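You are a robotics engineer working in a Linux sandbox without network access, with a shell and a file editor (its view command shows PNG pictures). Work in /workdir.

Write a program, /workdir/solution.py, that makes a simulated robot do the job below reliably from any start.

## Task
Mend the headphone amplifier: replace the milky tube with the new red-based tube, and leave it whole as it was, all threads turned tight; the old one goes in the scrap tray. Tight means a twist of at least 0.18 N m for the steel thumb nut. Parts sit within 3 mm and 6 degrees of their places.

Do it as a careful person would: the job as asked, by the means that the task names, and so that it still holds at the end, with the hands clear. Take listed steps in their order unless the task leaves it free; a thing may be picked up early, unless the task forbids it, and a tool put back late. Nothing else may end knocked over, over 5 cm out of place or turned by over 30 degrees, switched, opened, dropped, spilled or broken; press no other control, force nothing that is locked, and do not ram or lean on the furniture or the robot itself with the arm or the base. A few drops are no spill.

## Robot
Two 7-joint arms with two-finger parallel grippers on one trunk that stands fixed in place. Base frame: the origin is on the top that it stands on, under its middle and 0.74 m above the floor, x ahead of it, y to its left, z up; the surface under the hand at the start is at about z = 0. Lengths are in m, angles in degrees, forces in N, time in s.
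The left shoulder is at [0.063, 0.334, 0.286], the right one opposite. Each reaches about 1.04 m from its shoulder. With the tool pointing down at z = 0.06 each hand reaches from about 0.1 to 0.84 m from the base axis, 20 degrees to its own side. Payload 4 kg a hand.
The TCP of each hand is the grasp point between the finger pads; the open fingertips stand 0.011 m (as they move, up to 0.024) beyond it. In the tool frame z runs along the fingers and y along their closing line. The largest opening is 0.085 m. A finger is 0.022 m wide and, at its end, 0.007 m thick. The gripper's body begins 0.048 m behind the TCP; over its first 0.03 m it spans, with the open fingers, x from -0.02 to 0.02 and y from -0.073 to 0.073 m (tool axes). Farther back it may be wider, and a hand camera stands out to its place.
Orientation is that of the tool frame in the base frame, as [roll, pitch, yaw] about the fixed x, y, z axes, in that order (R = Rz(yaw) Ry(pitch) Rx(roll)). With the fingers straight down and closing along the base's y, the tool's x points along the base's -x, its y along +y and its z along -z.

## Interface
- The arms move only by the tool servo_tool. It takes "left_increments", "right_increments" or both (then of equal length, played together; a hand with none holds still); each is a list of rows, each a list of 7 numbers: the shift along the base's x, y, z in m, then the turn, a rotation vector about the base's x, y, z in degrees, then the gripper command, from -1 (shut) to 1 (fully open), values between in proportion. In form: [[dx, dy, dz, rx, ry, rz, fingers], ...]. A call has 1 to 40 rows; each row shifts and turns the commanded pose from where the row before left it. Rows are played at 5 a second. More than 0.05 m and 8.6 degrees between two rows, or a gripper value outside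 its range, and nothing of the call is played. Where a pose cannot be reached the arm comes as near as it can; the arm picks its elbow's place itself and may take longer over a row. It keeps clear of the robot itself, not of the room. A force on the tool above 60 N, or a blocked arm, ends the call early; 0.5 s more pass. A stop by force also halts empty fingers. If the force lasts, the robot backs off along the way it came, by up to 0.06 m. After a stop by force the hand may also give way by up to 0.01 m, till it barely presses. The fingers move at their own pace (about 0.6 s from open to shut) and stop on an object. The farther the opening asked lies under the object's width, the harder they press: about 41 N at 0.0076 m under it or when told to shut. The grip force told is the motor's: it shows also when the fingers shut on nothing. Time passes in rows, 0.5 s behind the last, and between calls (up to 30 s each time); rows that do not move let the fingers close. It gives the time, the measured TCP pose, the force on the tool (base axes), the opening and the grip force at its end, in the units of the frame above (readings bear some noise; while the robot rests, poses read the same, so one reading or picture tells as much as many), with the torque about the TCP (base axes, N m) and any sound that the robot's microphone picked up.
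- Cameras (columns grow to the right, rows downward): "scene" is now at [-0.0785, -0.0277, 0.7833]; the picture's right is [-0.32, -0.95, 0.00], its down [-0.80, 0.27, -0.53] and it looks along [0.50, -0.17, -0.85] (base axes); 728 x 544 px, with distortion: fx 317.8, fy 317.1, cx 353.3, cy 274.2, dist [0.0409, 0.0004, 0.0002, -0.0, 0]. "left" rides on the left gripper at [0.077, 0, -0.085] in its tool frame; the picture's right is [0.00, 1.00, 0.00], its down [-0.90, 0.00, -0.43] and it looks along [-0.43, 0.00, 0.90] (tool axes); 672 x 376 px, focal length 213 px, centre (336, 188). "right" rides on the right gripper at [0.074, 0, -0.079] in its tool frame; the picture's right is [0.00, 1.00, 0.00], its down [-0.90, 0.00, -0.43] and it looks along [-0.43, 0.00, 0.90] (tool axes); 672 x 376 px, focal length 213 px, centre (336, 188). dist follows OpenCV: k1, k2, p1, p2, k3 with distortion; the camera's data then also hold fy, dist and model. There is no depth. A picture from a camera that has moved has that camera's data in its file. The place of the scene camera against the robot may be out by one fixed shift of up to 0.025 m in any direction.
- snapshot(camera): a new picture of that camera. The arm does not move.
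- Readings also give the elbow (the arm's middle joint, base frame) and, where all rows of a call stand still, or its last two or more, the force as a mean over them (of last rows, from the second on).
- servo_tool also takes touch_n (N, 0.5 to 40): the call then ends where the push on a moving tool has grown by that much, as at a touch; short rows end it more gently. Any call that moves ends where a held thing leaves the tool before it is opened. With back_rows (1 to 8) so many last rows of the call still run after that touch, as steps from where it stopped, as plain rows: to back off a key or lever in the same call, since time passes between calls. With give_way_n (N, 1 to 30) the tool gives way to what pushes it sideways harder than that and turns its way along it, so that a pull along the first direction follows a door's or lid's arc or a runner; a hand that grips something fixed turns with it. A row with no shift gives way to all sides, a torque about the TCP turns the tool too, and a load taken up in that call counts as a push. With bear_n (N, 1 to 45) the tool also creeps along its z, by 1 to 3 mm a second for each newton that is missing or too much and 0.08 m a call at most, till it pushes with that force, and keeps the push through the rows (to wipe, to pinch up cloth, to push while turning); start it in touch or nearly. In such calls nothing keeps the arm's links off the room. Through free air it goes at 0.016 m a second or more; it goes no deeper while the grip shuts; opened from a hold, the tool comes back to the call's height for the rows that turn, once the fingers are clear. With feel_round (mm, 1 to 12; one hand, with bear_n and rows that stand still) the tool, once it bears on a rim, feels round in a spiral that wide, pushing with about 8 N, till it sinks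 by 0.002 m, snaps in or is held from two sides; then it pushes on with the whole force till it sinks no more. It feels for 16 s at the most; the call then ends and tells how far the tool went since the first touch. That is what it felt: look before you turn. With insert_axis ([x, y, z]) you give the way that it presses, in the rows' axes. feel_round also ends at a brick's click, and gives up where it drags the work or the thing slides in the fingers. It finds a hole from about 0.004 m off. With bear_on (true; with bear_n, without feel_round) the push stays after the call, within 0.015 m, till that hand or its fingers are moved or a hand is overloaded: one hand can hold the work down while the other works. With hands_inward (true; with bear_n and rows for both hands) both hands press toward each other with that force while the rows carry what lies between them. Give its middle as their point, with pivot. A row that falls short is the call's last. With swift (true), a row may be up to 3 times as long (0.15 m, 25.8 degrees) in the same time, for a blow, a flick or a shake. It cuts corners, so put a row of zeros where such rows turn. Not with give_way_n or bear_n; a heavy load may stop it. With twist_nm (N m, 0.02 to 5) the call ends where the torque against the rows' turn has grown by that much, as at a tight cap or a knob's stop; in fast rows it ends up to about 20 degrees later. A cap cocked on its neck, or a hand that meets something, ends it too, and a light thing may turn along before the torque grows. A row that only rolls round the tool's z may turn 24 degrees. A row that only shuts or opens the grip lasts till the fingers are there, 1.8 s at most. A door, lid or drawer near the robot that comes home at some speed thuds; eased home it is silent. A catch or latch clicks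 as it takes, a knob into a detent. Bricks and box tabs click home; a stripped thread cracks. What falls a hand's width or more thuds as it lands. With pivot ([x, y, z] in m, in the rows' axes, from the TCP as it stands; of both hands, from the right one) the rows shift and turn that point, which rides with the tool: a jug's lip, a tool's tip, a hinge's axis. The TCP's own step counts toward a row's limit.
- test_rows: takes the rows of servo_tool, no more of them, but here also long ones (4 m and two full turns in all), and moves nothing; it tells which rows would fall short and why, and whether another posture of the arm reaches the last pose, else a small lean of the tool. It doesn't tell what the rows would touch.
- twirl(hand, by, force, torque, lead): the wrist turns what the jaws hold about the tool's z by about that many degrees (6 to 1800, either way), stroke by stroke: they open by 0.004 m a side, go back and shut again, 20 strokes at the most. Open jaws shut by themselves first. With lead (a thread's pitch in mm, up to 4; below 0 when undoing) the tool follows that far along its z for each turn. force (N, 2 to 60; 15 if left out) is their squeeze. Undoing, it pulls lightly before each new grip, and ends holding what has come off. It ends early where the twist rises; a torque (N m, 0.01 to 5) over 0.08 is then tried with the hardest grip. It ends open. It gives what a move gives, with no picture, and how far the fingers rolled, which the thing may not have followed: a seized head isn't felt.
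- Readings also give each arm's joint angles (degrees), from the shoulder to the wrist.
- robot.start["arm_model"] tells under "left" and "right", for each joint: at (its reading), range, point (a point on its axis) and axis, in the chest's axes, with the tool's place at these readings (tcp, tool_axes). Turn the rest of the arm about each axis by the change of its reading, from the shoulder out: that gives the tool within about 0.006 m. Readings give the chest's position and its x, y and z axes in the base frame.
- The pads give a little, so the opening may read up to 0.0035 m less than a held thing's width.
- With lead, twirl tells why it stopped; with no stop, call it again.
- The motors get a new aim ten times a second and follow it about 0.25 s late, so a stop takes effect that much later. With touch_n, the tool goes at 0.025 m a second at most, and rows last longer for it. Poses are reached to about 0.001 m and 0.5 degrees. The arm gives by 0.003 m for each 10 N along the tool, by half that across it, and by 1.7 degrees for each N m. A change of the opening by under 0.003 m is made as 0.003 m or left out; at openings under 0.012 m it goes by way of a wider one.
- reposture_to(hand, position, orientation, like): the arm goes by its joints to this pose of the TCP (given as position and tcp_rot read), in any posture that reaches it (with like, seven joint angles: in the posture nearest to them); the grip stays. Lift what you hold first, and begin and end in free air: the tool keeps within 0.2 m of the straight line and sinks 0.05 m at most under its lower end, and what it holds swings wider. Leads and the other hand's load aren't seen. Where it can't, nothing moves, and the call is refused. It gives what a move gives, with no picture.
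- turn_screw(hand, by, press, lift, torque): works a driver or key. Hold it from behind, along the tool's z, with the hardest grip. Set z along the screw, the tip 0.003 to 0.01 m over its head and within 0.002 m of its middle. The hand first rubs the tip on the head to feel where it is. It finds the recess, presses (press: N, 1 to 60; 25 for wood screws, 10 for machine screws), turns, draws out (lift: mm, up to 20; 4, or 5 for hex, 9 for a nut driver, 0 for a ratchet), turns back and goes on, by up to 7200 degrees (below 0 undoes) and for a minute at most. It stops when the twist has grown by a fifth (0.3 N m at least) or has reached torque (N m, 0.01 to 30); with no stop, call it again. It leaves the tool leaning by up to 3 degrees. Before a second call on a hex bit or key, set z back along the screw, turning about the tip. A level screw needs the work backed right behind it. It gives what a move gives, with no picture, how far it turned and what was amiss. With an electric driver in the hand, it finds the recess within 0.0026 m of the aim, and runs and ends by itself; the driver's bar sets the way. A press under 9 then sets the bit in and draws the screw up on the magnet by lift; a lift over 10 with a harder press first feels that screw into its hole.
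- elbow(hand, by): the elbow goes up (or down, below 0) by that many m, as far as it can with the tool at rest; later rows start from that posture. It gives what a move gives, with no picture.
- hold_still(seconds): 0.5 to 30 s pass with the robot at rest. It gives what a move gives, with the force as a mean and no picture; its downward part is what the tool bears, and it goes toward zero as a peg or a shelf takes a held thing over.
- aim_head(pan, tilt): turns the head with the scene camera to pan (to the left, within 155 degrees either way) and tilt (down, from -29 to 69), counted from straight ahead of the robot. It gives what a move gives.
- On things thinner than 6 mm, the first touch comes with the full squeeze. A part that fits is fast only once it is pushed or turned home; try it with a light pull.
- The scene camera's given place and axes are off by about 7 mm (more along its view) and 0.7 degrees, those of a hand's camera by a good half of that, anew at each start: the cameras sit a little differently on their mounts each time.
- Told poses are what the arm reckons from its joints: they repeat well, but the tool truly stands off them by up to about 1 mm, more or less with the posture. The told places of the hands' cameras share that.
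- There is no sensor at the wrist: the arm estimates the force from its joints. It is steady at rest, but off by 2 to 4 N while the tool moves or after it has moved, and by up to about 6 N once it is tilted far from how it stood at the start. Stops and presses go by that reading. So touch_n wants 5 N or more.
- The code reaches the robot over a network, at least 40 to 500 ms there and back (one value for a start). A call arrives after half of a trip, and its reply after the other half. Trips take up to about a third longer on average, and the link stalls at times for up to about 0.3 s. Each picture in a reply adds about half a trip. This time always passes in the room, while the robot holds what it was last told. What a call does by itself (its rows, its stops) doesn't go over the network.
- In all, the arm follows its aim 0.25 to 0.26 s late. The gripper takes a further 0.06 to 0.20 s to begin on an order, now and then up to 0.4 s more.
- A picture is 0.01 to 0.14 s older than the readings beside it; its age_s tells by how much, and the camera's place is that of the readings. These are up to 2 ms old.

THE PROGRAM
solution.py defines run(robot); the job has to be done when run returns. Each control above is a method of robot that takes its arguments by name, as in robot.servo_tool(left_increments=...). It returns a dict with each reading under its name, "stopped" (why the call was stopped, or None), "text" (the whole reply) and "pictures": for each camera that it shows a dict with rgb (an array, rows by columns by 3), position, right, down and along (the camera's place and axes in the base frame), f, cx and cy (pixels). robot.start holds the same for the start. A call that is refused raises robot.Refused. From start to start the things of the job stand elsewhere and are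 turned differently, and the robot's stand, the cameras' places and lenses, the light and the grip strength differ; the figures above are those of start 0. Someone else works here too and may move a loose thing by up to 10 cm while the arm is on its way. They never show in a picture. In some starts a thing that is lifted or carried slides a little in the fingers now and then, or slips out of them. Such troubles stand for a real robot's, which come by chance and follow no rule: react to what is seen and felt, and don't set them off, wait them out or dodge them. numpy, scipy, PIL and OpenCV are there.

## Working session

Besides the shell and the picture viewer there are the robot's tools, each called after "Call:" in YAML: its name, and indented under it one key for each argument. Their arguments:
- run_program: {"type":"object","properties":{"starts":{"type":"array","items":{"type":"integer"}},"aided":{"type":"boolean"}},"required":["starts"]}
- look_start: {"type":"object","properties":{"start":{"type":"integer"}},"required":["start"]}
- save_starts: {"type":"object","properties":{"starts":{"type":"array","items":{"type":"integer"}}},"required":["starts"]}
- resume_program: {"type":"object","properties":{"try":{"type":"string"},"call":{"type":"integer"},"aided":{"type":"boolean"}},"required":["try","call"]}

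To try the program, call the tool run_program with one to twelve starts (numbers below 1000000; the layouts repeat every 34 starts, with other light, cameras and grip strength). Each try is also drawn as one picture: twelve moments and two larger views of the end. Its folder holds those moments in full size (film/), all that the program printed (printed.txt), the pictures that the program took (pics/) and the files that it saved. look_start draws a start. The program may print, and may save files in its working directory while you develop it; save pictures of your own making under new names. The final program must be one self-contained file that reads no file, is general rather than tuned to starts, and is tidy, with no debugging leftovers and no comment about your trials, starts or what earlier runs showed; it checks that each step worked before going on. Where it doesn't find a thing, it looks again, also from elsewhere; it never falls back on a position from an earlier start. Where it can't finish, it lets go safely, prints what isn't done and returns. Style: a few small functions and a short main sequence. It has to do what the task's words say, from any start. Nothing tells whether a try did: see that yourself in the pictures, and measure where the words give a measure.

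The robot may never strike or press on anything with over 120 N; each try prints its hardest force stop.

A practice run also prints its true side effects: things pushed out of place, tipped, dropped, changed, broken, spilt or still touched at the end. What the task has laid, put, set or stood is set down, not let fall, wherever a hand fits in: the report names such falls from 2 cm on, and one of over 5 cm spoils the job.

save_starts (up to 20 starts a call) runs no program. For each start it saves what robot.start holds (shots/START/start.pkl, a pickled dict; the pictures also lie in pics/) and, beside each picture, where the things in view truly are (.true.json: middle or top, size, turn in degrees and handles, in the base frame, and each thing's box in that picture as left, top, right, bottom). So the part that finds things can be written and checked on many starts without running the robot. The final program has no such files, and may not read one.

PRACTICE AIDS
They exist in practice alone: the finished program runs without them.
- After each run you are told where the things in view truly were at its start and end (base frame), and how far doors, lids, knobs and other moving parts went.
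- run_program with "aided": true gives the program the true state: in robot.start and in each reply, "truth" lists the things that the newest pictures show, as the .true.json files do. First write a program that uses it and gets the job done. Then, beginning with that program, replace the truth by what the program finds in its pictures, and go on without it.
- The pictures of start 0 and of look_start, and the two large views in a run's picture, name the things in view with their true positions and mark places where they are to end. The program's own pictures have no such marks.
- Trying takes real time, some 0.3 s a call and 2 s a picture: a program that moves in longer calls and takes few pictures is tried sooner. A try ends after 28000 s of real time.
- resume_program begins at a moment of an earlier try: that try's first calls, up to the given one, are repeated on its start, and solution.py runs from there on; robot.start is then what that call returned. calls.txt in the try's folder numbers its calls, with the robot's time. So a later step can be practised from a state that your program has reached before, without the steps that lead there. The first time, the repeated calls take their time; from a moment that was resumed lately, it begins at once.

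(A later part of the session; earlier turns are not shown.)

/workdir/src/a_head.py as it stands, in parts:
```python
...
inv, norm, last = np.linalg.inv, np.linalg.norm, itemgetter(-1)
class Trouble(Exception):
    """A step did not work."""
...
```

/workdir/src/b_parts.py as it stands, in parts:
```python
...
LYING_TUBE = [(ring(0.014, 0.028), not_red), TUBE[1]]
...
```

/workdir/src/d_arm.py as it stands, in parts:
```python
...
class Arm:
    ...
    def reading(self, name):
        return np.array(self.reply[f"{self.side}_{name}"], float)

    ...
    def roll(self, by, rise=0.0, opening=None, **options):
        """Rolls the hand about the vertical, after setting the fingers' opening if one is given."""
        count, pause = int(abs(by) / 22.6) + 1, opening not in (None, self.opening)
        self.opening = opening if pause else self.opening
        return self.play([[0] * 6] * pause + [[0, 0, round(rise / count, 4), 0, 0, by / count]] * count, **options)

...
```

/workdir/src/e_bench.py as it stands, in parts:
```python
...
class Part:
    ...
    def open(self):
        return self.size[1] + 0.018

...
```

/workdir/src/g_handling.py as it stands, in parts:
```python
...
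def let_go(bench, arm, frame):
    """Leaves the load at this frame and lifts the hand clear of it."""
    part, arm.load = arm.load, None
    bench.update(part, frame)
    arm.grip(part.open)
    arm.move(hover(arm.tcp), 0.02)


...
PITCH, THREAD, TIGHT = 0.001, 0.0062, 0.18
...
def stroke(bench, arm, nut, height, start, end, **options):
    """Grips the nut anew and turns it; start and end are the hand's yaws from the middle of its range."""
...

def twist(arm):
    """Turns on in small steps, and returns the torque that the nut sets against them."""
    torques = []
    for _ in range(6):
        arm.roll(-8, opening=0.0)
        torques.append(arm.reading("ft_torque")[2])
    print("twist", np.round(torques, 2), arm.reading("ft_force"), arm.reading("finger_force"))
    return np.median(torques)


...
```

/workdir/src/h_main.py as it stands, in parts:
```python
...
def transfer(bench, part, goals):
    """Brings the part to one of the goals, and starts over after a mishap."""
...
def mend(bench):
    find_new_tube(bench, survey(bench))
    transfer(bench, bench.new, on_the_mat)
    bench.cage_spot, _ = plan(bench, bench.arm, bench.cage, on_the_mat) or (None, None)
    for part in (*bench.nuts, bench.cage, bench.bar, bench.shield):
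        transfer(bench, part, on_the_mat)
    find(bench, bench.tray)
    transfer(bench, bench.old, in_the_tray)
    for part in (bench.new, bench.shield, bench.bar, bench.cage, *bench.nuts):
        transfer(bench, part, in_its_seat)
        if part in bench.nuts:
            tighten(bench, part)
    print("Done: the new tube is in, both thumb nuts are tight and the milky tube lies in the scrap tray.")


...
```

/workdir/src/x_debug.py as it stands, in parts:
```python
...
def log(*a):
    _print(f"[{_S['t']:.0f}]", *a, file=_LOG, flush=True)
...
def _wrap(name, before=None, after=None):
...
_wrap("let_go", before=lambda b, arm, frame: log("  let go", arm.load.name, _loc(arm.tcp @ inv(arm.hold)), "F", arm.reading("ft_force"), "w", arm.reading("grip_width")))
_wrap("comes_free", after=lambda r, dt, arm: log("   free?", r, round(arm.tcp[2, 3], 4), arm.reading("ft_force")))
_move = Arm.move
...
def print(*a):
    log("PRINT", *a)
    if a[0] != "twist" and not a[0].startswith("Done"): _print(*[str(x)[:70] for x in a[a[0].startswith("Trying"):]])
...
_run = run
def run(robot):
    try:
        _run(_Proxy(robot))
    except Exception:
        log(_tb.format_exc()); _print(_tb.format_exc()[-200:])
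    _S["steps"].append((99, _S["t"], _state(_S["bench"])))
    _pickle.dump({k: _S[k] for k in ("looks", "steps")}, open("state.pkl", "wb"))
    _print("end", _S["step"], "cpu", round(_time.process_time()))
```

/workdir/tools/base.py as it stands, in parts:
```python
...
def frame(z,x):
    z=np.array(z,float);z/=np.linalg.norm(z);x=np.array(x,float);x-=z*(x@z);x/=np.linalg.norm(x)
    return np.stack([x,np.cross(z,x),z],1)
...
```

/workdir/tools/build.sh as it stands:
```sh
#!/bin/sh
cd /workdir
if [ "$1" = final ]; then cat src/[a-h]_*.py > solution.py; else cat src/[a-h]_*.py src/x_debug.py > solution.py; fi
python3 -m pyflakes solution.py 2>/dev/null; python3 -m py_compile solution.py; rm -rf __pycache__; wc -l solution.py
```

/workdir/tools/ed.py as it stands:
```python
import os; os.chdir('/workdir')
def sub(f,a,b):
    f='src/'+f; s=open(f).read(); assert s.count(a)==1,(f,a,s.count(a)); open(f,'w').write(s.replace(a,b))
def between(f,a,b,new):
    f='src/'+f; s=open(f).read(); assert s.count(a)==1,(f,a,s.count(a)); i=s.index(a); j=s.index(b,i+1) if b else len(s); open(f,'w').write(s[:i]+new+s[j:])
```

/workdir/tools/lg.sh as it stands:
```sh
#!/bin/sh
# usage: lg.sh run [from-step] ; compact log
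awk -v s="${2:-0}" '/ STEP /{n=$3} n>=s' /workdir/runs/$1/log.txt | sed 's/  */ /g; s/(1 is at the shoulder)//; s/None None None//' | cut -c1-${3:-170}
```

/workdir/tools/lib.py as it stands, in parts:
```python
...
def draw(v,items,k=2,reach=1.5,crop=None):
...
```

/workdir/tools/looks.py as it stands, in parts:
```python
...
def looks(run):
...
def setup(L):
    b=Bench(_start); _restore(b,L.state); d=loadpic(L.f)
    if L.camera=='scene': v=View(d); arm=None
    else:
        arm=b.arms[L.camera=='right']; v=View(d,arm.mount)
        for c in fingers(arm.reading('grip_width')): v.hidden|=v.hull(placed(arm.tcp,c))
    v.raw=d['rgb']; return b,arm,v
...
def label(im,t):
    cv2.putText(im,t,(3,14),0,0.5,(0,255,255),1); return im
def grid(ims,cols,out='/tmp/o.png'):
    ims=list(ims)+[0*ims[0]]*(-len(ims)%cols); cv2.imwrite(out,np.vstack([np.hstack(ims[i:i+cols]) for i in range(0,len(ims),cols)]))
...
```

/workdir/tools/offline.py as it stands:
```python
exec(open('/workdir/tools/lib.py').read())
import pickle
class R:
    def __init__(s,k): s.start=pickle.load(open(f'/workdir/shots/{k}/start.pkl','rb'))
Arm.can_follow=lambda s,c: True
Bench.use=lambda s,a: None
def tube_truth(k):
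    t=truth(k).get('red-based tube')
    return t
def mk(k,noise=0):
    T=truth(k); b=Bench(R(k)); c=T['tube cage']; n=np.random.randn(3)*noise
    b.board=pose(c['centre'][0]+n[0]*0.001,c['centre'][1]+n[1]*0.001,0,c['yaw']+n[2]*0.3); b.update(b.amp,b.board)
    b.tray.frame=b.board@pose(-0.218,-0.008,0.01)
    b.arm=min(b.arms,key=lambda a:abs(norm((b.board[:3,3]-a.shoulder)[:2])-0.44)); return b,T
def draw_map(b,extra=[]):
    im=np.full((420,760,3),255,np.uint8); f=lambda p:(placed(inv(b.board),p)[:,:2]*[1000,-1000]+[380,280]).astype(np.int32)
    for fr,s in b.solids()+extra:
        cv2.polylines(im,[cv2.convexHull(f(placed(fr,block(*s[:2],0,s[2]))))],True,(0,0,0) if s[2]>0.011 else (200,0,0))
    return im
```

```bash
cd /workdir && tools/lg.sh 033_start3 16 700 | head -40
```

```text
[0] STEP 16 tighten left thumb nut
[702] 1 False -79.0
[711] 2 False 102.0
[721] 3 False -77.0
[728] 4 False 103.0
[737] 5 False -77.0
[747] 6 False 104.0
[754] 7 False -76.0
[763] 8 False 104.0
[770] 9 False -76.0
[778] 10 False 104.0
[787] 11 True -42.0
[808] more -6:-49:0.32 -12:-54:0.35 -17:-60:0.47 -23:-63:0.31 -30:-63:0.23 -36:-63:0.11 -42:-63:0.07 -48:-63:0.39 -53:-64:0.46 -60:-64:0.32 -66:-64:0.29 -72:-64:0.07 -78:-64:0.26 -83:-64:0.37 -90:-65:0.38 -96:-65:0.16
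[828] undo 3:-65:-0.22 8:-64:-0.26 12:-64:-0.10 16:-64:0.04 19:-64:-0.17 23:-63:-0.34 27:-59:-0.32 31:-55:-0.11 35:-51:-0.20 39:-47:-0.18 44:-43:-0.07 48:-39:-0.05 52:-35:-0.07 56:-31:-0.02 60:-26:-0.03 64:-22:-0.11 68:-18:0.03 72:-14:-0.03 76:-10:-0.09 80:-6:-0.02 84:-2:0.01 88:2:-0.02 92:6:0.06 96:10:-0.03
[859] again -4:6:0.06 -8:2:0.04 -12:-2:-0.02 -16:-6:0.09 -20:-10:0.05 -24:-14:-0.03 -28:-18:-0.08 -32:-22:0.00 -36:-26:0.14 -40:-29:0.02 -44:-33:0.06 -48:-37:0.13 -52:-41:0.09 -56:-44:0.11 -60:-47:0.04 -64:-50:0.15 -68:-53:0.20 -71:-56:0.25 -75:-59:0.31 -79:-62:0.51 -83:-63:0.37 -87:-63:0.31 -92:-64:0.29 -96:-64:0.20 -100:-64:0.06 -104:-64:0.07 -107:-64:0.17 -111:-64:0.41 -115:-64:0.30 -119:-65:0.33 -124:-65:0.20 -128:-65:0.02 -132:-65:-0.07 -136:-65:0.09 -139:-65:0.27 -143:-65:0.43
[864] undone 2.0
[884] ! twirl ['fingers rolled: 39.0', 'strokes: 3'] [0.1811, -0.0273, 0.1775] [0.0, -0.7, -1.3] 0.0384
[884] twirl 0.2 -50.0 the twist at the wrist rose to the torque asked for
[890] undone 35.0
[904] ! twirl ['fingers rolled: 71.0', 'strokes: 3'] [0.1813, -0.0273, 0.1772] [0.9, -0.8, -1.1] 0.038
[904] twirl 0.3 -58.0 the twist at the wrist rose to the torque asked for
[911] undone 33.0
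[929] ! twirl ['fingers rolled: 180.0', 'strokes: 2'] [0.1809, -0.0277, 0.1768] [-0.2, 0.8, -1.8] 0.0384
[929] twirl 0.6 -64.0 None
[941] ! twirl ['fingers rolled: 2.0', 'strokes: 2'] [0.1806, -0.0276, 0.1766] [2.0, 0.6, 0.5] 0.038
[941] twirl -64.0 the twist at the wrist rose to the torque asked for
[948] undone 2.0
[952] stroke True -56.0
[957] stroke True -44.0
[960] stroke True -55.0
[965] stroke True -63.0
[965] let go left thumb nut -72.5 -1.9 149.3 / 0 -0 105 F [1.4 1.3 1.2] w 0.0251
[967] STEP 17 transfer right thumb nut
[967] plan left right thumb nut in_its_seat 0.85 72.3 -0.4 151.0 / 0 0 0 hold 0.0 0.0 26.0 / 180 0 0 
[975] #2 standing right thumb nut sup 0.83 -212.9 85.1 10.0 / 0 0 -0 err [ 0.1 -0.6 -0.5] 
[976] #3 standing right thumb nut sup 0.74 -213.1 85.0 10.0 / 0 0 -0 err [-0. -0.4 -0.5] 
[981] took 0.0251 43.2 q [ 50. 30. 5. 134. -9. 16. 54.] F [1.9 0.6 1. ]
[981] #4 held right thumb nut d -0.3 -0.2 26.9 / 180 -0 -0 err [ 0.6 -0.3 -0.5] tilt 1 w 0.0251
[990] #5 held right thumb nut d -1.0 0.2 26.4 / 180 -0 -0 err [-0.2 -0.4 -0.1] tilt 1 w 0.0251
[990] #5 standing amplifier sup 0.73 0.1 -1.4 0.0 / 0 0 0 err [ 0.8 -1.3 -0.5] yaw 0.0 
```

```bash
cd /workdir && cat > /tmp/e6.py <<'E'
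exec(open('/workdir/tools/ed.py').read())
between('g_handling.py','def twist(arm)',None,'''def twists(arm):
    """Turns on in small steps with the hardest grip, and returns the torques met on the way, the highest last."""
    torques = []
    for _ in range(8):
        arm.roll(-6, opening=0.0)
        torques.append(arm.reading("ft_torque")[2])
    return sorted(torques)


def tighten(bench, nut):
    """Runs the nut down until, twice in a row, it takes clearly more twist than asked. Tells whether it came to that."""
    arm, free, firm = bench.arm, [], 0
    for count in range(1, 20):
        stiff = stroke(bench, arm, nut, max(THREAD - count * PITCH / 2, 0), 100, -80, twist_nm=0.25)
        if count <= 2:
            free += twists(arm)
        elif stiff or count > 10:
            firm = firm + 1 if np.mean(twists(arm)[-2:]) - np.mean(free) > TIGHT + 0.03 else 0
        if firm == 2:
            break
    let_go(bench, arm, nut.frame)
    return firm == 2
''')
between('h_main.py','    for part in (bench.new, bench.shield','def run(','''    for part in (bench.new, bench.shield, bench.bar, bench.cage):
        transfer(bench, part, in_its_seat)
    loose = []
    for nut in bench.nuts:
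        transfer(bench, nut, in_its_seat)
        if not tighten(bench, nut):
            loose.append(f"the {nut.name} does not get tight")
    if loose:
        raise Trouble(" and ".join(loose))
    print("Done: the new tube is in, both thumb nuts are tight and the milky tube lies in the scrap tray.")


''')
sub('x_debug.py','_wrap("comes_free"','_wrap("twists", after=lambda r, dt, arm: log("   twist", f"mean {np.mean(r):.2f} top {np.mean(r[-2:]):.2f}"))\n_wrap("comes_free"')
E
python3 /tmp/e6.py; tools/build.sh; cat > tools/sum.sh <<'E'
#!/bin/sh
# notable events per try
for d in /workdir/runs/$1_start*; do echo "== $(basename $d)"; grep -h "PRINT\| ! \|slide \|Error\|twist" $d/log.txt | grep -v "heard: pop'\]\|heard: snap'\]\|test_rows" | sed 's/  */ /g; s/PRINT //; s/Trying again://; s/; the commanded pose is now the measured one//; s/twist mean /t/; s/ top /,/' | cut -c1-${2:-130} | awk '/^\[[0-9]*\] t-?0/{printf "%s ",$2; next} {print}' | head -${3:-14}; echo; done
E
chmod +x tools/sum.sh
```

```text
1274 solution.py
```

Call:
run_program:
  starts: [6,7,9,10,11,14,15,17]
  aided: true

```text
start 6: the program ran to its end; ended at 423 s after 629 calls; force stops 0; side effects: none; picture: runs/034_start6/film.png
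truly, at the start (base frame, m): tube shield middle [0.183, -0.1, 0.097], turned -90.0 degrees; tube cage middle [0.183, -0.1, 0.105], turned -90.0 degrees; red-based tube middle [0.153, -0.272, 0.024], turned -12.0 degrees; steel thumb nut middle [0.183, -0.028, 0.158], turned -90.0 degrees; steel thumb nut middle [0.183, -0.172, 0.158], turned -90.0 degrees; scrap top [0.175, 0.118, 0.014], turned -90.0 degrees; amp leaflet middle [0.52, -0.5, 0.133], turned -89.0 degrees; blue tape carton middle [0.565, 0.16, 0.009], turned -93.0 degrees; headphone amplifier middle [0.215, -0.1, 0.085], turned -90.0 degrees
truly, at the end (base frame, m): tube shield middle [0.183, -0.1, 0.097], turned -90.0 degrees; tube cage middle [0.183, -0.1, 0.105], turned -90.0 degrees; red-based tube middle [0.153, -0.272, 0.024], turned -12.0 degrees; steel thumb nut middle [0.183, -0.028, 0.158], turned -90.0 degrees; steel thumb nut middle [0.183, -0.172, 0.158], turned -90.0 degrees; scrap top [0.175, 0.118, 0.014], turned -90.0 degrees; yellow band t-shirt middle [0.273, -0.665, 0.035], its own corners (two of the hem, then the upper outer ends) [[0.193, -0.659, 0.002], [0.272, -0.639, 0.001], [0.291, -0.763, 0.001], [0.213, -0.592, 0.003]], the middle of its top edge [0.366, -0.717, 0.002], 18% lying open; blue patch plug middle [0.02, 0.607, 0.006], turned 0.0 degrees; small brown tray middle [0.098, -0.768, 0.009], turned -90.0 degrees; orange patch lead middle [0.07, 0.563, 0.003]; blue patch plug middle [-0.02, 0.607, 0.006], turned 0.0 degrees; blue patch lead middle [0.0, 0.507, 0.003]; orange patch plug middle [0.05, 0.463, 0.006], turned 0.0 degrees; orange cloth middle [0.31, 0.534, 0.018], its own corners [[0.297, 0.542, 0.001], [0.24, 0.448, 0.002], [0.333, 0.529, 0.003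], [0.354, 0.663, -0.001]], 29% lying open; white patch lead middle [-0.07, 0.562, 0.003]; white patch plug middle [-0.05, 0.463, 0.006], turned 0.0 degrees
there is no way to move the new tube
there is no way to move the new tube
there is no way to move the new tube
there is no way to move the new tube
there is no way to move the new tube
there is no way to move the new tube
there is no way to move the new tube
there is no way to move the new tube
there is no way to move the new tube
there is no way to move the new tube
Not done: the new tube could not be put on the mat
end 3 cpu 235

start 7: the program ran to its end; ended at 1188 s after 578 calls; force stops 0; side effects: none; picture: runs/034_start7/film.png
truly, at the start (base frame, m): tube shield middle [0.366, -0.129, 0.097], turned 135.0 degrees; tube cage middle [0.366, -0.129, 0.105], turned 135.0 degrees; output tube middle [0.395, -0.159, 0.096], turned 135.0 degrees; output tube middle [0.336, -0.1, 0.096], turned 135.0 degrees; red-based tube middle [0.325, 0.055, 0.014], turned -40.0 degrees; steel thumb nut middle [0.416, -0.18, 0.158], turned 135.0 degrees; steel thumb nut middle [0.315, -0.078, 0.158], turned 135.0 degrees; scrap top [0.525, -0.278, 0.014], turned 135.0 degrees; headphone amplifier middle [0.343, -0.152, 0.085], turned 135.0 degrees; blue tape carton middle [0.279, -0.583, 0.009], turned 132.0 degrees; scrap tray middle [0.525, -0.278, 0.023], turned 135.0 degrees; black project board middle [0.311, -0.184, 0.011], turned 135.0 degrees; red tape carton middle [0.389, -0.7, 0.009], turned 139.0 degrees
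truly, at the end (base frame, m): tube cage middle [0.366, -0.126, 0.105], turned 136.0 degrees; red-based tube middle [0.366, -0.127, 0.096], turned 20.0 degrees; steel thumb nut middle [0.418, -0.177, 0.158], turned 1.0 degrees; steel thumb nut middle [0.314, -0.077, 0.158], turned -71.0 degrees; milky tube middle [0.522, -0.269, 0.028], turned -113.0 degrees; scrap top [0.525, -0.278, 0.014], turned 135.0 degrees; blue tape carton middle [0.279, -0.583, 0.009], turned 132.0 degrees; red tape carton middle [0.389, -0.7, 0.009], turned 139.0 degrees
end 18 cpu 58

start 9: the program ran to its end; ended at 130 s after 29 calls; force stops 0; side effects: none; picture: runs/034_start9/film.png
truly, at the start (base frame, m): tube shield middle [0.183, -0.1, 0.097], turned -90.0 degrees; tube cage middle [0.183, -0.1, 0.105], turned -90.0 degrees; red-based tube middle [0.122, -0.243, 0.021], turned 140.0 degrees; steel thumb nut middle [0.183, -0.028, 0.158], turned -90.0 degrees; steel thumb nut middle [0.183, -0.172, 0.158], turned -90.0 degrees; scrap top [0.175, 0.118, 0.014], turned -90.0 degrees; headphone amplifier middle [0.215, -0.1, 0.085], turned -90.0 degrees; blue tape carton middle [0.565, 0.16, 0.009], turned -93.0 degrees; amp leaflet middle [0.534, -0.557, 0.133], turned -93.0 degrees; black project board middle [0.26, -0.1, 0.011], turned -90.0 degrees
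truly, at the end (base frame, m): tube shield middle [0.183, -0.1, 0.097], turned -90.0 degrees; tube cage middle [0.183, -0.1, 0.105], turned -90.0 degrees; red-based tube middle [0.122, -0.243, 0.021], turned 140.0 degrees; steel thumb nut middle [0.183, -0.028, 0.158], turned -90.0 degrees; steel thumb nut middle [0.183, -0.172, 0.158], turned -90.0 degrees; scrap top [0.175, 0.118, 0.014], turned -90.0 degrees; yellow band t-shirt middle [0.273, -0.665, 0.035], its own corners (two of the hem, then the upper outer ends) [[0.193, -0.659, 0.002], [0.272, -0.639, 0.001], [0.291, -0.763, 0.001], [0.213, -0.592, 0.003]], the middle of its top edge [0.366, -0.717, 0.002], 18% lying open; small brown tray middle [0.098, -0.768, 0.009], turned -90.0 degrees; blue patch plug middle [0.02, 0.607, 0.006], turned 0.0 degrees; orange patch lead middle [0.07, 0.563, 0.003]; blue patch plug middle [-0.02, 0.607, 0.006], turned 0.0 degrees; blue patch lead middle [0.0, 0.507, 0.003]; orange patch plug middle [0.05, 0.463, 0.006], turned 0.0 degrees; orange cloth middle [0.31, 0.534, 0.018], its own corners [[0.297, 0.542, 0.001], [0.24, 0.448, 0.002], [0.333, 0.529, 0.003], [0.354, 0.663, -0.001]], 29% lying open; white patch lead middle [-0.07, 0.562, 0.003]; white patch plug middle [-0.05, 0.463, 0.006], turned 0.0 degrees
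there is no way to move the new tube
there is no way to move the new tube
there is no way to move the new tube
there is no way to move the new tube
there is no way to move the new tube
there is no way to move the new tube
there is no way to move the new tube
there is no way to move the new tube
there is no way to move the new tube
there is no way to move the new tube
Not done: the new tube could not be put on the mat
end 3 cpu 63

start 10: the program ran to its end; ended at 201 s after 97 calls; force stops 0; side effects: none; picture: runs/034_start10/film.png
truly, at the start (base frame, m): tube shield middle [0.233, 0.25, 0.097], turned -90.0 degrees; tube cage middle [0.233, 0.25, 0.105], turned -90.0 degrees; output tube middle [0.233, 0.292, 0.096], turned -90.0 degrees; output tube middle [0.233, 0.208, 0.096], turned -90.0 degrees; red-based tube middle [0.074, -0.073, 0.014], turned -141.0 degrees; steel thumb nut middle [0.233, 0.322, 0.158], turned -90.0 degrees; steel thumb nut middle [0.233, 0.178, 0.158], turned -90.0 degrees; scrap top [0.225, 0.468, 0.014], turned -90.0 degrees; headphone amplifier middle [0.265, 0.25, 0.085], turned -90.0 degrees; scrap tray middle [0.225, 0.468, 0.023], turned -90.0 degrees; black project board middle [0.31, 0.25, 0.011], turned -90.0 degrees; red tape carton middle [0.62, 0.67, 0.009], turned -86.0 degrees; amp leaflet middle [0.593, -0.15, 0.133], turned -90.0 degrees; blue tape carton middle [0.615, 0.51, 0.009], turned -93.0 degrees; orange cloth middle [0.36, 0.884, 0.018], its own corners [[0.347, 0.892, 0.001], [0.29, 0.798, 0.002], [0.383, 0.879, 0.003], [0.404, 1.013, -0.001]], 29% lying open
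truly, at the end (base frame, m): tube shield middle [0.233, 0.25, 0.097], turned -90.0 degrees; tube cage middle [0.233, 0.25, 0.105], turned -90.0 degrees; output tube middle [0.233, 0.292, 0.096], turned -90.0 degrees; output tube middle [0.233, 0.208, 0.096], turned -90.0 degrees; red-based tube middle [0.074, -0.073, 0.014], turned -141.0 degrees; steel thumb nut middle [0.233, 0.322, 0.158], turned -90.0 degrees; steel thumb nut middle [0.233, 0.178, 0.158], turned -90.0 degrees; scrap top [0.225, 0.468, 0.014], turned -90.0 degrees; scrap tray middle [0.225, 0.468, 0.023], turned -90.0 degrees; purple patch lead middle [0.19, 0.858, 0.003]; small brown tray middle [0.148, -0.418, 0.009], turned -90.0 degrees
the new tube is not where it was
the new tube is not where it was
the new tube is not where it was
the new tube is not where it was
the new tube is not where it was
the new tube is not where it was
the new tube is not where it was
the new tube is not where it was
the new tube is not where it was
the new tube is not where it was
Not done: the new tube could not be put on the mat
end 3 cpu 72

start 11: the program ran to its end; ended at 1082 s after 545 calls; force stops 0; side effects: none; picture: runs/034_start11/film.png
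truly, at the start (base frame, m): tube shield middle [0.183, -0.1, 0.097], turned -90.0 degrees; tube cage middle [0.183, -0.1, 0.105], turned -90.0 degrees; output tube middle [0.183, -0.058, 0.096], turned -90.0 degrees; red-based tube middle [0.216, -0.37, 0.024], turned -70.0 degrees; steel thumb nut middle [0.183, -0.028, 0.158], turned -90.0 degrees; steel thumb nut middle [0.183, -0.172, 0.158], turned -90.0 degrees; scrap top [0.175, 0.118, 0.014], turned -90.0 degrees; blue tape carton middle [0.565, 0.16, 0.009], turned -93.0 degrees; amp leaflet middle [0.53, -0.491, 0.133], turned -92.0 degrees; headphone amplifier middle [0.215, -0.1, 0.085], turned -90.0 degrees; red tape carton middle [0.57, 0.32, 0.009], turned -86.0 degrees
truly, at the end (base frame, m): tube shield middle [0.182, -0.099, 0.097], turned -90.0 degrees; tube cage middle [0.182, -0.097, 0.105], turned -91.0 degrees; output tube middle [0.183, -0.056, 0.096], turned -91.0 degrees; steel thumb nut middle [0.183, -0.026, 0.158], turned 177.0 degrees; steel thumb nut middle [0.182, -0.17, 0.158], turned 82.0 degrees; milky tube middle [0.188, 0.117, 0.028], turned 121.0 degrees; scrap top [0.175, 0.119, 0.014], turned -90.0 degrees; yellow band t-shirt middle [0.273, -0.665, 0.035], its own corners (two of the hem, then the upper outer ends) [[0.193, -0.659, 0.002], [0.272, -0.639, 0.001], [0.291, -0.763, 0.001], [0.213, -0.592, 0.003]], the middle of its top edge [0.366, -0.717, 0.002], 18% lying open; small brown tray middle [0.098, -0.768, 0.009], turned -90.0 degrees; blue patch plug middle [0.02, 0.607, 0.006], turned 0.0 degrees; orange patch lead middle [0.07, 0.563, 0.003]; blue patch plug middle [-0.02, 0.607, 0.006], turned 0.0 degrees; blue patch lead middle [0.0, 0.507, 0.003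]; orange patch plug middle [0.05, 0.463, 0.006], turned 0.0 degrees; orange cloth middle [0.31, 0.534, 0.018], its own corners [[0.297, 0.542, 0.001], [0.24, 0.448, 0.002], [0.333, 0.529, 0.003], [0.354, 0.663, -0.001]], 29% lying open; white patch lead middle [-0.07, 0.562, 0.003]
the new tube is not where it was
end 18 cpu 63

start 14: the program ran to its end; ended at 833 s after 463 calls; force stops 0; side effects: none; picture: runs/034_start14/film.png
truly, at the start (base frame, m): tube shield middle [0.183, -0.1, 0.097], turned -90.0 degrees; tube cage middle [0.183, -0.1, 0.105], turned -90.0 degrees; output tube middle [0.183, -0.058, 0.096], turned -90.0 degrees; red-based tube middle [0.072, -0.226, 0.014], turned -111.0 degrees; steel thumb nut middle [0.183, -0.028, 0.158], turned -90.0 degrees; steel thumb nut middle [0.183, -0.172, 0.158], turned -90.0 degrees; scrap top [0.175, 0.118, 0.014], turned -90.0 degrees; headphone amplifier middle [0.215, -0.1, 0.085], turned -90.0 degrees; blue tape carton middle [0.565, 0.16, 0.009], turned -93.0 degrees; black project board middle [0.26, -0.1, 0.011], turned -90.0 degrees; amp leaflet middle [0.532, -0.565, 0.133], turned -91.0 degrees
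truly, at the end (base frame, m): tube shield middle [0.183, -0.1, 0.097], turned -91.0 degrees; tube cage middle [0.184, -0.101, 0.105], turned -91.0 degrees; steel thumb nut middle [0.184, -0.027, 0.158], turned 177.0 degrees; steel thumb nut middle [0.259, 0.155, 0.018], turned -24.0 degrees; milky tube middle [0.181, 0.121, 0.028], turned 130.0 degrees; scrap top [0.175, 0.118, 0.014], turned -90.0 degrees; yellow band t-shirt middle [0.273, -0.665, 0.035], its own corners (two of the hem, then the upper outer ends) [[0.193, -0.659, 0.002], [0.272, -0.639, 0.001], [0.291, -0.763, 0.001], [0.213, -0.592, 0.003]], the middle of its top edge [0.366, -0.717, 0.002], 18% lying open; small brown tray middle [0.098, -0.768, 0.009], turned -90.0 degrees; blue patch plug middle [0.02, 0.607, 0.006], turned 0.0 degrees; orange patch lead middle [0.07, 0.563, 0.003]; blue patch plug middle [-0.02, 0.607, 0.006], turned 0.0 degrees; orange patch plug middle [0.09, 0.463, 0.006], turned 0.0 degrees; blue patch lead middle [0.0, 0.507, 0.003]; orange patch plug middle [0.05, 0.463, 0.006], turned 0.0 degrees; orange cloth middle [0.31, 0.534, 0.018], its own corners [[0.297, 0.542, 0.001], [0.24, 0.448, 0.002], [0.333, 0.529, 0.003], [0.354, 0.663, -0.001]], 29% lying open; white patch lead middle [-0.07, 0.562, 0.003]
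the right thumb nut is not where it was
there is no way to move the right thumb nut
there is no way to move the right thumb nut
there is no way to move the right thumb nut
there is no way to move the right thumb nut
there is no way to move the right thumb nut
there is no way to move the right thumb nut
there is no way to move the right thumb nut
there is no way to move the right thumb nut
there is no way to move the right thumb nut
Not done: the right thumb nut could not be put in its seat
end 17 cpu 59

start 15: the program ran to its end; ended at 1089 s after 600 calls; force stops 0; side effects: none; picture: runs/034_start15/film.png
truly, at the start (base frame, m): tube shield middle [0.233, 0.25, 0.097], turned -90.0 degrees; tube cage middle [0.233, 0.25, 0.105], turned -90.0 degrees; red-based tube middle [0.205, 0.041, 0.024], turned 134.0 degrees; steel thumb nut middle [0.233, 0.322, 0.158], turned -90.0 degrees; steel thumb nut middle [0.233, 0.178, 0.158], turned -90.0 degrees; scrap top [0.225, 0.468, 0.014], turned -90.0 degrees; amp leaflet middle [0.566, -0.043, 0.133], turned -90.0 degrees; headphone amplifier middle [0.265, 0.25, 0.085], turned -90.0 degrees; black project board middle [0.31, 0.25, 0.011], turned -90.0 degrees; scrap tray middle [0.225, 0.468, 0.023], turned -90.0 degrees
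truly, at the end (base frame, m): tube shield middle [0.231, 0.251, 0.097], turned -91.0 degrees; retainer bar middle [0.231, 0.253, 0.142], turned -91.0 degrees; tube cage middle [0.231, 0.253, 0.105], turned -91.0 degrees; output tube middle [0.231, 0.21, 0.096], turned -91.0 degrees; steel thumb nut middle [0.233, 0.324, 0.158], turned 81.0 degrees; steel thumb nut middle [0.23, 0.18, 0.158], turned -85.0 degrees; milky tube middle [0.233, 0.449, 0.028], turned 118.0 degrees; scrap top [0.226, 0.469, 0.014], turned -90.0 degrees; orange patch plug middle [0.1, 0.813, 0.006], turned 0.0 degrees; orange patch plug middle [0.14, 0.813, 0.006], turned 0.0 degrees; white patch plug middle [0.0, 0.813, 0.006], turned 0.0 degrees; scrap tray middle [0.226, 0.469, 0.023], turned -90.0 degrees; blue patch lead middle [0.05, 0.857, 0.003]; purple patch lead middle [0.19, 0.858, 0.003]; white patch plug middle [-0.04, 0.813, 0.006], turned 0.0 degrees; small brown tray middle [0.148, -0.418, 0.009], turned -90.0 degrees
end 18 cpu 52

start 17: the program ran to its end; ended at 1076 s after 612 calls; force stops 0; side effects: none; picture: runs/034_start17/film.png
truly, at the start (base frame, m): tube shield middle [0.183, -0.1, 0.097], turned -90.0 degrees; tube cage middle [0.183, -0.1, 0.105], turned -90.0 degrees; red-based tube middle [0.042, -0.167, 0.014], turned -23.0 degrees; steel thumb nut middle [0.183, -0.028, 0.158], turned -90.0 degrees; steel thumb nut middle [0.183, -0.172, 0.158], turned -90.0 degrees; scrap top [0.175, 0.118, 0.014], turned -90.0 degrees; amp leaflet middle [0.529, -0.483, 0.133], turned -93.0 degrees; blue tape carton middle [0.565, 0.16, 0.009], turned -93.0 degrees; headphone amplifier middle [0.215, -0.1, 0.085], turned -90.0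 degrees; black project board middle [0.26, -0.1, 0.011], turned -90.0 degrees; red tape carton middle [0.57, 0.32, 0.009], turned -86.0 degrees; scrap tray middle [0.175, 0.118, 0.023], turned -90.0 degrees
truly, at the end (base frame, m): tube shield middle [0.184, -0.098, 0.097], turned -91.0 degrees; tube cage middle [0.182, -0.099, 0.105], turned -90.0 degrees; steel thumb nut middle [0.183, -0.027, 0.158], turned -131.0 degrees; steel thumb nut middle [0.182, -0.171, 0.158], turned -104.0 degrees; milky tube middle [0.174, 0.085, 0.028], turned -125.0 degrees; scrap top [0.175, 0.118, 0.014], turned -90.0 degrees; yellow band t-shirt middle [0.273, -0.665, 0.035], its own corners (two of the hem, then the upper outer ends) [[0.193, -0.659, 0.002], [0.272, -0.639, 0.001], [0.291, -0.763, 0.001], [0.213, -0.592, 0.003]], the middle of its top edge [0.366, -0.717, 0.002], 18% lying open; blue patch plug middle [0.02, 0.607, 0.006], turned 0.0 degrees; small brown tray middle [0.098, -0.768, 0.009], turned -90.0 degrees; orange patch lead middle [0.07, 0.563, 0.003]; blue patch plug middle [-0.02, 0.607, 0.006], turned 0.0 degrees; blue patch lead middle [0.0, 0.507, 0.003]; orange patch plug middle [0.05, 0.463, 0.006], turned 0.0 degrees; orange cloth middle [0.31, 0.534, 0.018], its own corners [[0.297, 0.542, 0.001], [0.24, 0.448, 0.002], [0.333, 0.529, 0.003], [0.354, 0.663, -0.001]], 29% lying open; white patch lead middle [-0.07, 0.562, 0.003]; white patch plug middle [-0.05, 0.463, 0.006], turned 0.0 degrees
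end 18 cpu 66
```

```bash
cd /workdir; tools/sum.sh 034
```

```text
== 034_start10
[78]  the new tube is not where it was
[91]  the new tube is not where it was
[105]  the new tube is not where it was
[117]  the new tube is not where it was
[129]  the new tube is not where it was
[139]  the new tube is not where it was
[151]  the new tube is not where it was
[163]  the new tube is not where it was
[178]  the new tube is not where it was
[190]  the new tube is not where it was
[190] Not done: the new tube could not be put on the mat

== 034_start11
[72]  the new tube is not where it was
t0.09,0.15 t0.03,0.09 t0.29,0.46 t0.35,0.52 t0.12,0.18 t0.09,0.18 t0.29,0.39 [1064] slide servo_tool right thumb nut [-3. 1. 0.] tilt 0 z 0.158
t0.35,0.46 [1070] Done: the new tube is in, both thumb nuts are tight and the milky tube lies in the scrap tray.

== 034_start14
t-0.03,0.07 t0.00,0.10 t-0.02,0.06 t-0.01,0.10 t0.23,0.35 t0.14,0.35 [815]  the right thumb nut is not where it was
[815]  there is no way to move the right thumb nut
[815]  there is no way to move the right thumb nut
[815]  there is no way to move the right thumb nut
[815]  there is no way to move the right thumb nut
[815]  there is no way to move the right thumb nut
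[815]  there is no way to move the right thumb nut
[815]  there is no way to move the right thumb nut
[815]  there is no way to move the right thumb nut
[815]  there is no way to move the right thumb nut
[815] Not done: the right thumb nut could not be put in its seat

== 034_start15
[249] slide servo_tool left thumb nut [ 0. 1. -4.] tilt 0 z 0.204
[678] slide servo_tool cage [ 0. -1. -6.] tilt 0 z 0.24
t-0.03,0.03 t-0.03,0.03 t0.21,0.34 t0.29,0.46 t0.12,0.18 t-0.05,0.01 t-0.01,0.05 t0.03,0.12 t-0.03,0.08 t0.17,0.30 t0.10,0.24 t0.18,0.38 t0.29,0.45 [1077] Done: the new tube is in, both thumb nuts are tight and the milky tube lies in the scrap tray.

== 034_start17
[663] slide servo_tool shield [-1. 2. 2.] tilt 3 z 0.116
t0.02,0.05 t0.01,0.03 t0.42,0.61 t0.29,0.45 t0.06,0.08 t0.05,0.11 t0.33,0.49 t0.29,0.49 [1064] Done: the new tube is in, both thumb nuts are tight and the milky tube lies in the scrap tray.

== 034_start6
[53]  there is no way to move the new tube
[53]  there is no way to move the new tube
[53]  there is no way to move the new tube
[53]  there is no way to move the new tube
[53]  there is no way to move the new tube
[53]  there is no way to move the new tube
[53]  there is no way to move the new tube
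[53]  there is no way to move the new tube
[53]  there is no way to move the new tube
[53]  there is no way to move the new tube
[53] Not done: the new tube could not be put on the mat

== 034_start7
[482] slide servo_tool cage [-1. 1. -5.] tilt 0 z 0.24
[486] slide servo_tool cage [ -1. -0. -10.] tilt 0 z 0.24
t0.12,0.20 t0.06,0.14 t0.22,0.45 t0.32,0.49 t0.07,0.17 t0.06,0.14 t0.12,0.20 t0.08,0.19 t0.32,0.42 t0.25,0.38 [1179] Done: the new tube is in, both thumb nuts are tight and the milky tube lies in the scrap tray.

== 034_start9
[58]  there is no way to move the new tube
[58]  there is no way to move the new tube
[58]  there is no way to move the new tube
[58]  there is no way to move the new tube
[58]  there is no way to move the new tube
[58]  there is no way to move the new tube
[58]  there is no way to move the new tube
[58]  there is no way to move the new tube
[58]  there is no way to move the new tube
[58]  there is no way to move the new tube
[58] Not done: the new tube could not be put on the mat
```

```bash
cd /workdir && tools/lg.sh 034_start10 2 130 | grep -v "None" | head -22; echo; tools/lg.sh 034_start6 2 200 | head -16; echo; tools/lg.sh 034_start9 2 130 | head -6; echo; tools/lg.sh 034_start14 17 130 | head -6; cat > /tmp/v4.py <<'E'
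exec(open('/workdir/tools/looks.py').read())
ims=[]
for run,n in (('034_start6',8),('034_start9',8),('034_start10',-1),('034_start10',-2),('034_start10',-3),('034_start14',-1)):
    Ls=looks(run); L=Ls[n if n<0 else n-1]; b,arm,v=setup(L); p=b.nuts[1] if '14' in run else b.new
    im=draw(v,[(p.shapes if p.upright else LYING_TUBE,p.frame)],k=2,crop=(p.frame[:3,3],105))
    ims.append(label(im,f'{run} {L.n} {L.camera}'))
grid(ims,3)
E
python3 /tmp/v4.py
```

```text
[43] STEP 2 find_new_tube
[43] #7 tube 0.28 292.4 -177.6 14.5 / -179 89 -160 err [-6.3 -3.9 -0.2] tilt 92
[49] #8 tube 0.26 292.4 -177.7 14.6 / 179 89 -161 err [-5.8 -3.7 -0.2] tilt 92
[49] #8 tube 0.53 295.0 -180.8 14.6 / 180 89 -145 err [-0.8 -2. -0.1] tilt 92
[49] STEP 3 transfer new tube
[71] plan left new tube on_the_mat 0.85 265.0 130.0 10.0 / 0 0 150 hold -13.0 0.0 56.9 / 180 -50 0 cpu 5.1
[76] #9 tube 0.44 297.9 -176.4 14.5 / 179 89 -145 err [ 3.8 -4.7 -0.3] tilt 92
[76] #9 tube 0.44 298.2 -176.1 14.7 / 179 89 -145 err [ 4. -5.1 -0.1] tilt 92
[78] #10 tube 0.27 304.9 -169.6 14.4 / 179 89 -144 err [ 11.2 -11.3 -0.3] tilt 92
[78] #10 tube 0.30 309.1 -167.8 14.7 / 180 89 -145 err [ 12.1 -16.1 0. ] tilt 92
[78] PRINT Trying again: the new tube is not where it was
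[78] #11 tube 0.34 306.8 -168.3 14.6 / -180 89 -145 err [ 11.4 -13.9 -0.1] tilt 92
[78] #11 tube 0.31 308.6 -167.8 14.7 / 180 89 -145 err [ 12.2 -15.6 0. ] tilt 92
[78] plan left new tube on_the_mat 0.85 265.0 130.0 10.0 / 0 0 150 hold -13.0 0.0 56.9 / 180 -50 0 cpu 4.8
[91] #12 tube 0.42 299.4 -174.0 14.7 / -180 89 -145 err [ 5.6 -6.7 0. ] tilt 92
[91] #12 tube 0.42 299.1 -174.1 14.7 / -179 89 -145 err [ 5.3 -6.5 -0. ] tilt 92
[91] PRINT Trying again: the new tube is not where it was
[91] #13 tube 0.44 299.0 -174.4 14.6 / 180 89 -146 err [ 5.1 -6.3 -0.2] tilt 92
[91] #13 tube 0.43 299.4 -174.4 14.7 / -180 89 -145 err [ 5.4 -6.5 -0. ] tilt 92
[91] plan left new tube on_the_mat 0.85 265.0 130.0 10.0 / 0 0 150 hold -13.0 0.0 56.9 / 180 -50 0 cpu 4.2
[102] #14 tube 0.42 298.2 -174.9 14.6 / 180 89 -146 err [ 4.7 -5.5 -0.1] tilt 92
[102] #14 tube 0.44 298.7 -175.0 14.7 / 180 89 -145 err [ 4.8 -5.8 -0.1] tilt 92

[46] STEP 2 find_new_tube
[46] #7 tube 0.59 137.1 -31.0 24.5 / -180 89 180 err [-1.3 -0.3 -0.2] tilt 92
[53] #8 tube 0.59 136.2 -32.1 24.6 / -178 89 -175 err [-0.1 0.6 -0.1] tilt 92
[53] #8 tube 0.21 158.9 -40.2 10.0 / 0 0 90 err [-10.2 13.3 21.5] tilt 92
[53] STEP 3 transfer new tube
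[53] plan left new tube on_the_mat 0.85 None cpu 2.0
[53] plan right new tube on_the_mat 0.85 None cpu 1.1
[53] ! test_rows ['left hand would fall short: row 3, 4, 5, 6, 7 (row 3: the arm would meet the other arm; short by 0.001 m and 4.0 degrees; another posture of the arm reaches the'] 
[53] plan left new tube laid_on_the_mat 0.85 None cpu 8.3
[53] plan right new tube laid_on_the_mat 0.85 None 
[53] plan left new tube on_the_mat 0.97 None cpu 1.8
[53] plan right new tube on_the_mat 0.97 None 
[53] plan left new tube laid_on_the_mat 0.97 None cpu 7.1
[53] plan right new tube laid_on_the_mat 0.97 None 
[53] PRINT Trying again: there is no way to move the new tube
[53] #9 tube 0.60 136.2 -31.5 24.5 / -178 89 -177 err [-0.6 0.5 -0.2] tilt 92

[51] STEP 2 find_new_tube
[51] #7 tube 0.57 127.7 -31.2 31.4 / -180 75 120 err [ 0.2 -2.1 1.3] tilt 108
[51] #7 tube 0.23 147.1 -61.4 0.0 / 0 0 90 err [-0.2 -4.5 14.5] tilt 108
[58] #8 tube 0.57 127.6 -31.0 31.2 / -179 75 120 err [-0.1 -1.2 1. ] tilt 108
[58] #8 tube 0.56 127.5 -31.2 31.3 / -179 75 120 err [-0. -1.5 1.2] tilt 108
[58] #8 tube 0.23 141.2 -60.3 0.0 / 0 0 90 err [ 0.9 1.4 14.5] tilt 108

[809] STEP 17 transfer right thumb nut
[809] plan left right thumb nut in_its_seat 0.85 72.0 -0.4 151.0 / 0 0 -0 hold 0.0 0.0 27.0 / 180 0 0 
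[815] #62 standing right thumb nut sup 0.76 -255.3 75.9 10.0 / 0 0 0 err [ 0.5 -0.2 -0.5] 
[815] PRINT Trying again: the right thumb nut is not where it was
[815] #63 standing right thumb nut sup 0.77 -255.3 75.8 10.0 / 0 0 0 err [ 0.4 -0.1 -0.5] 
[815] plan left right thumb nut in_its_seat 0.85 None 
```

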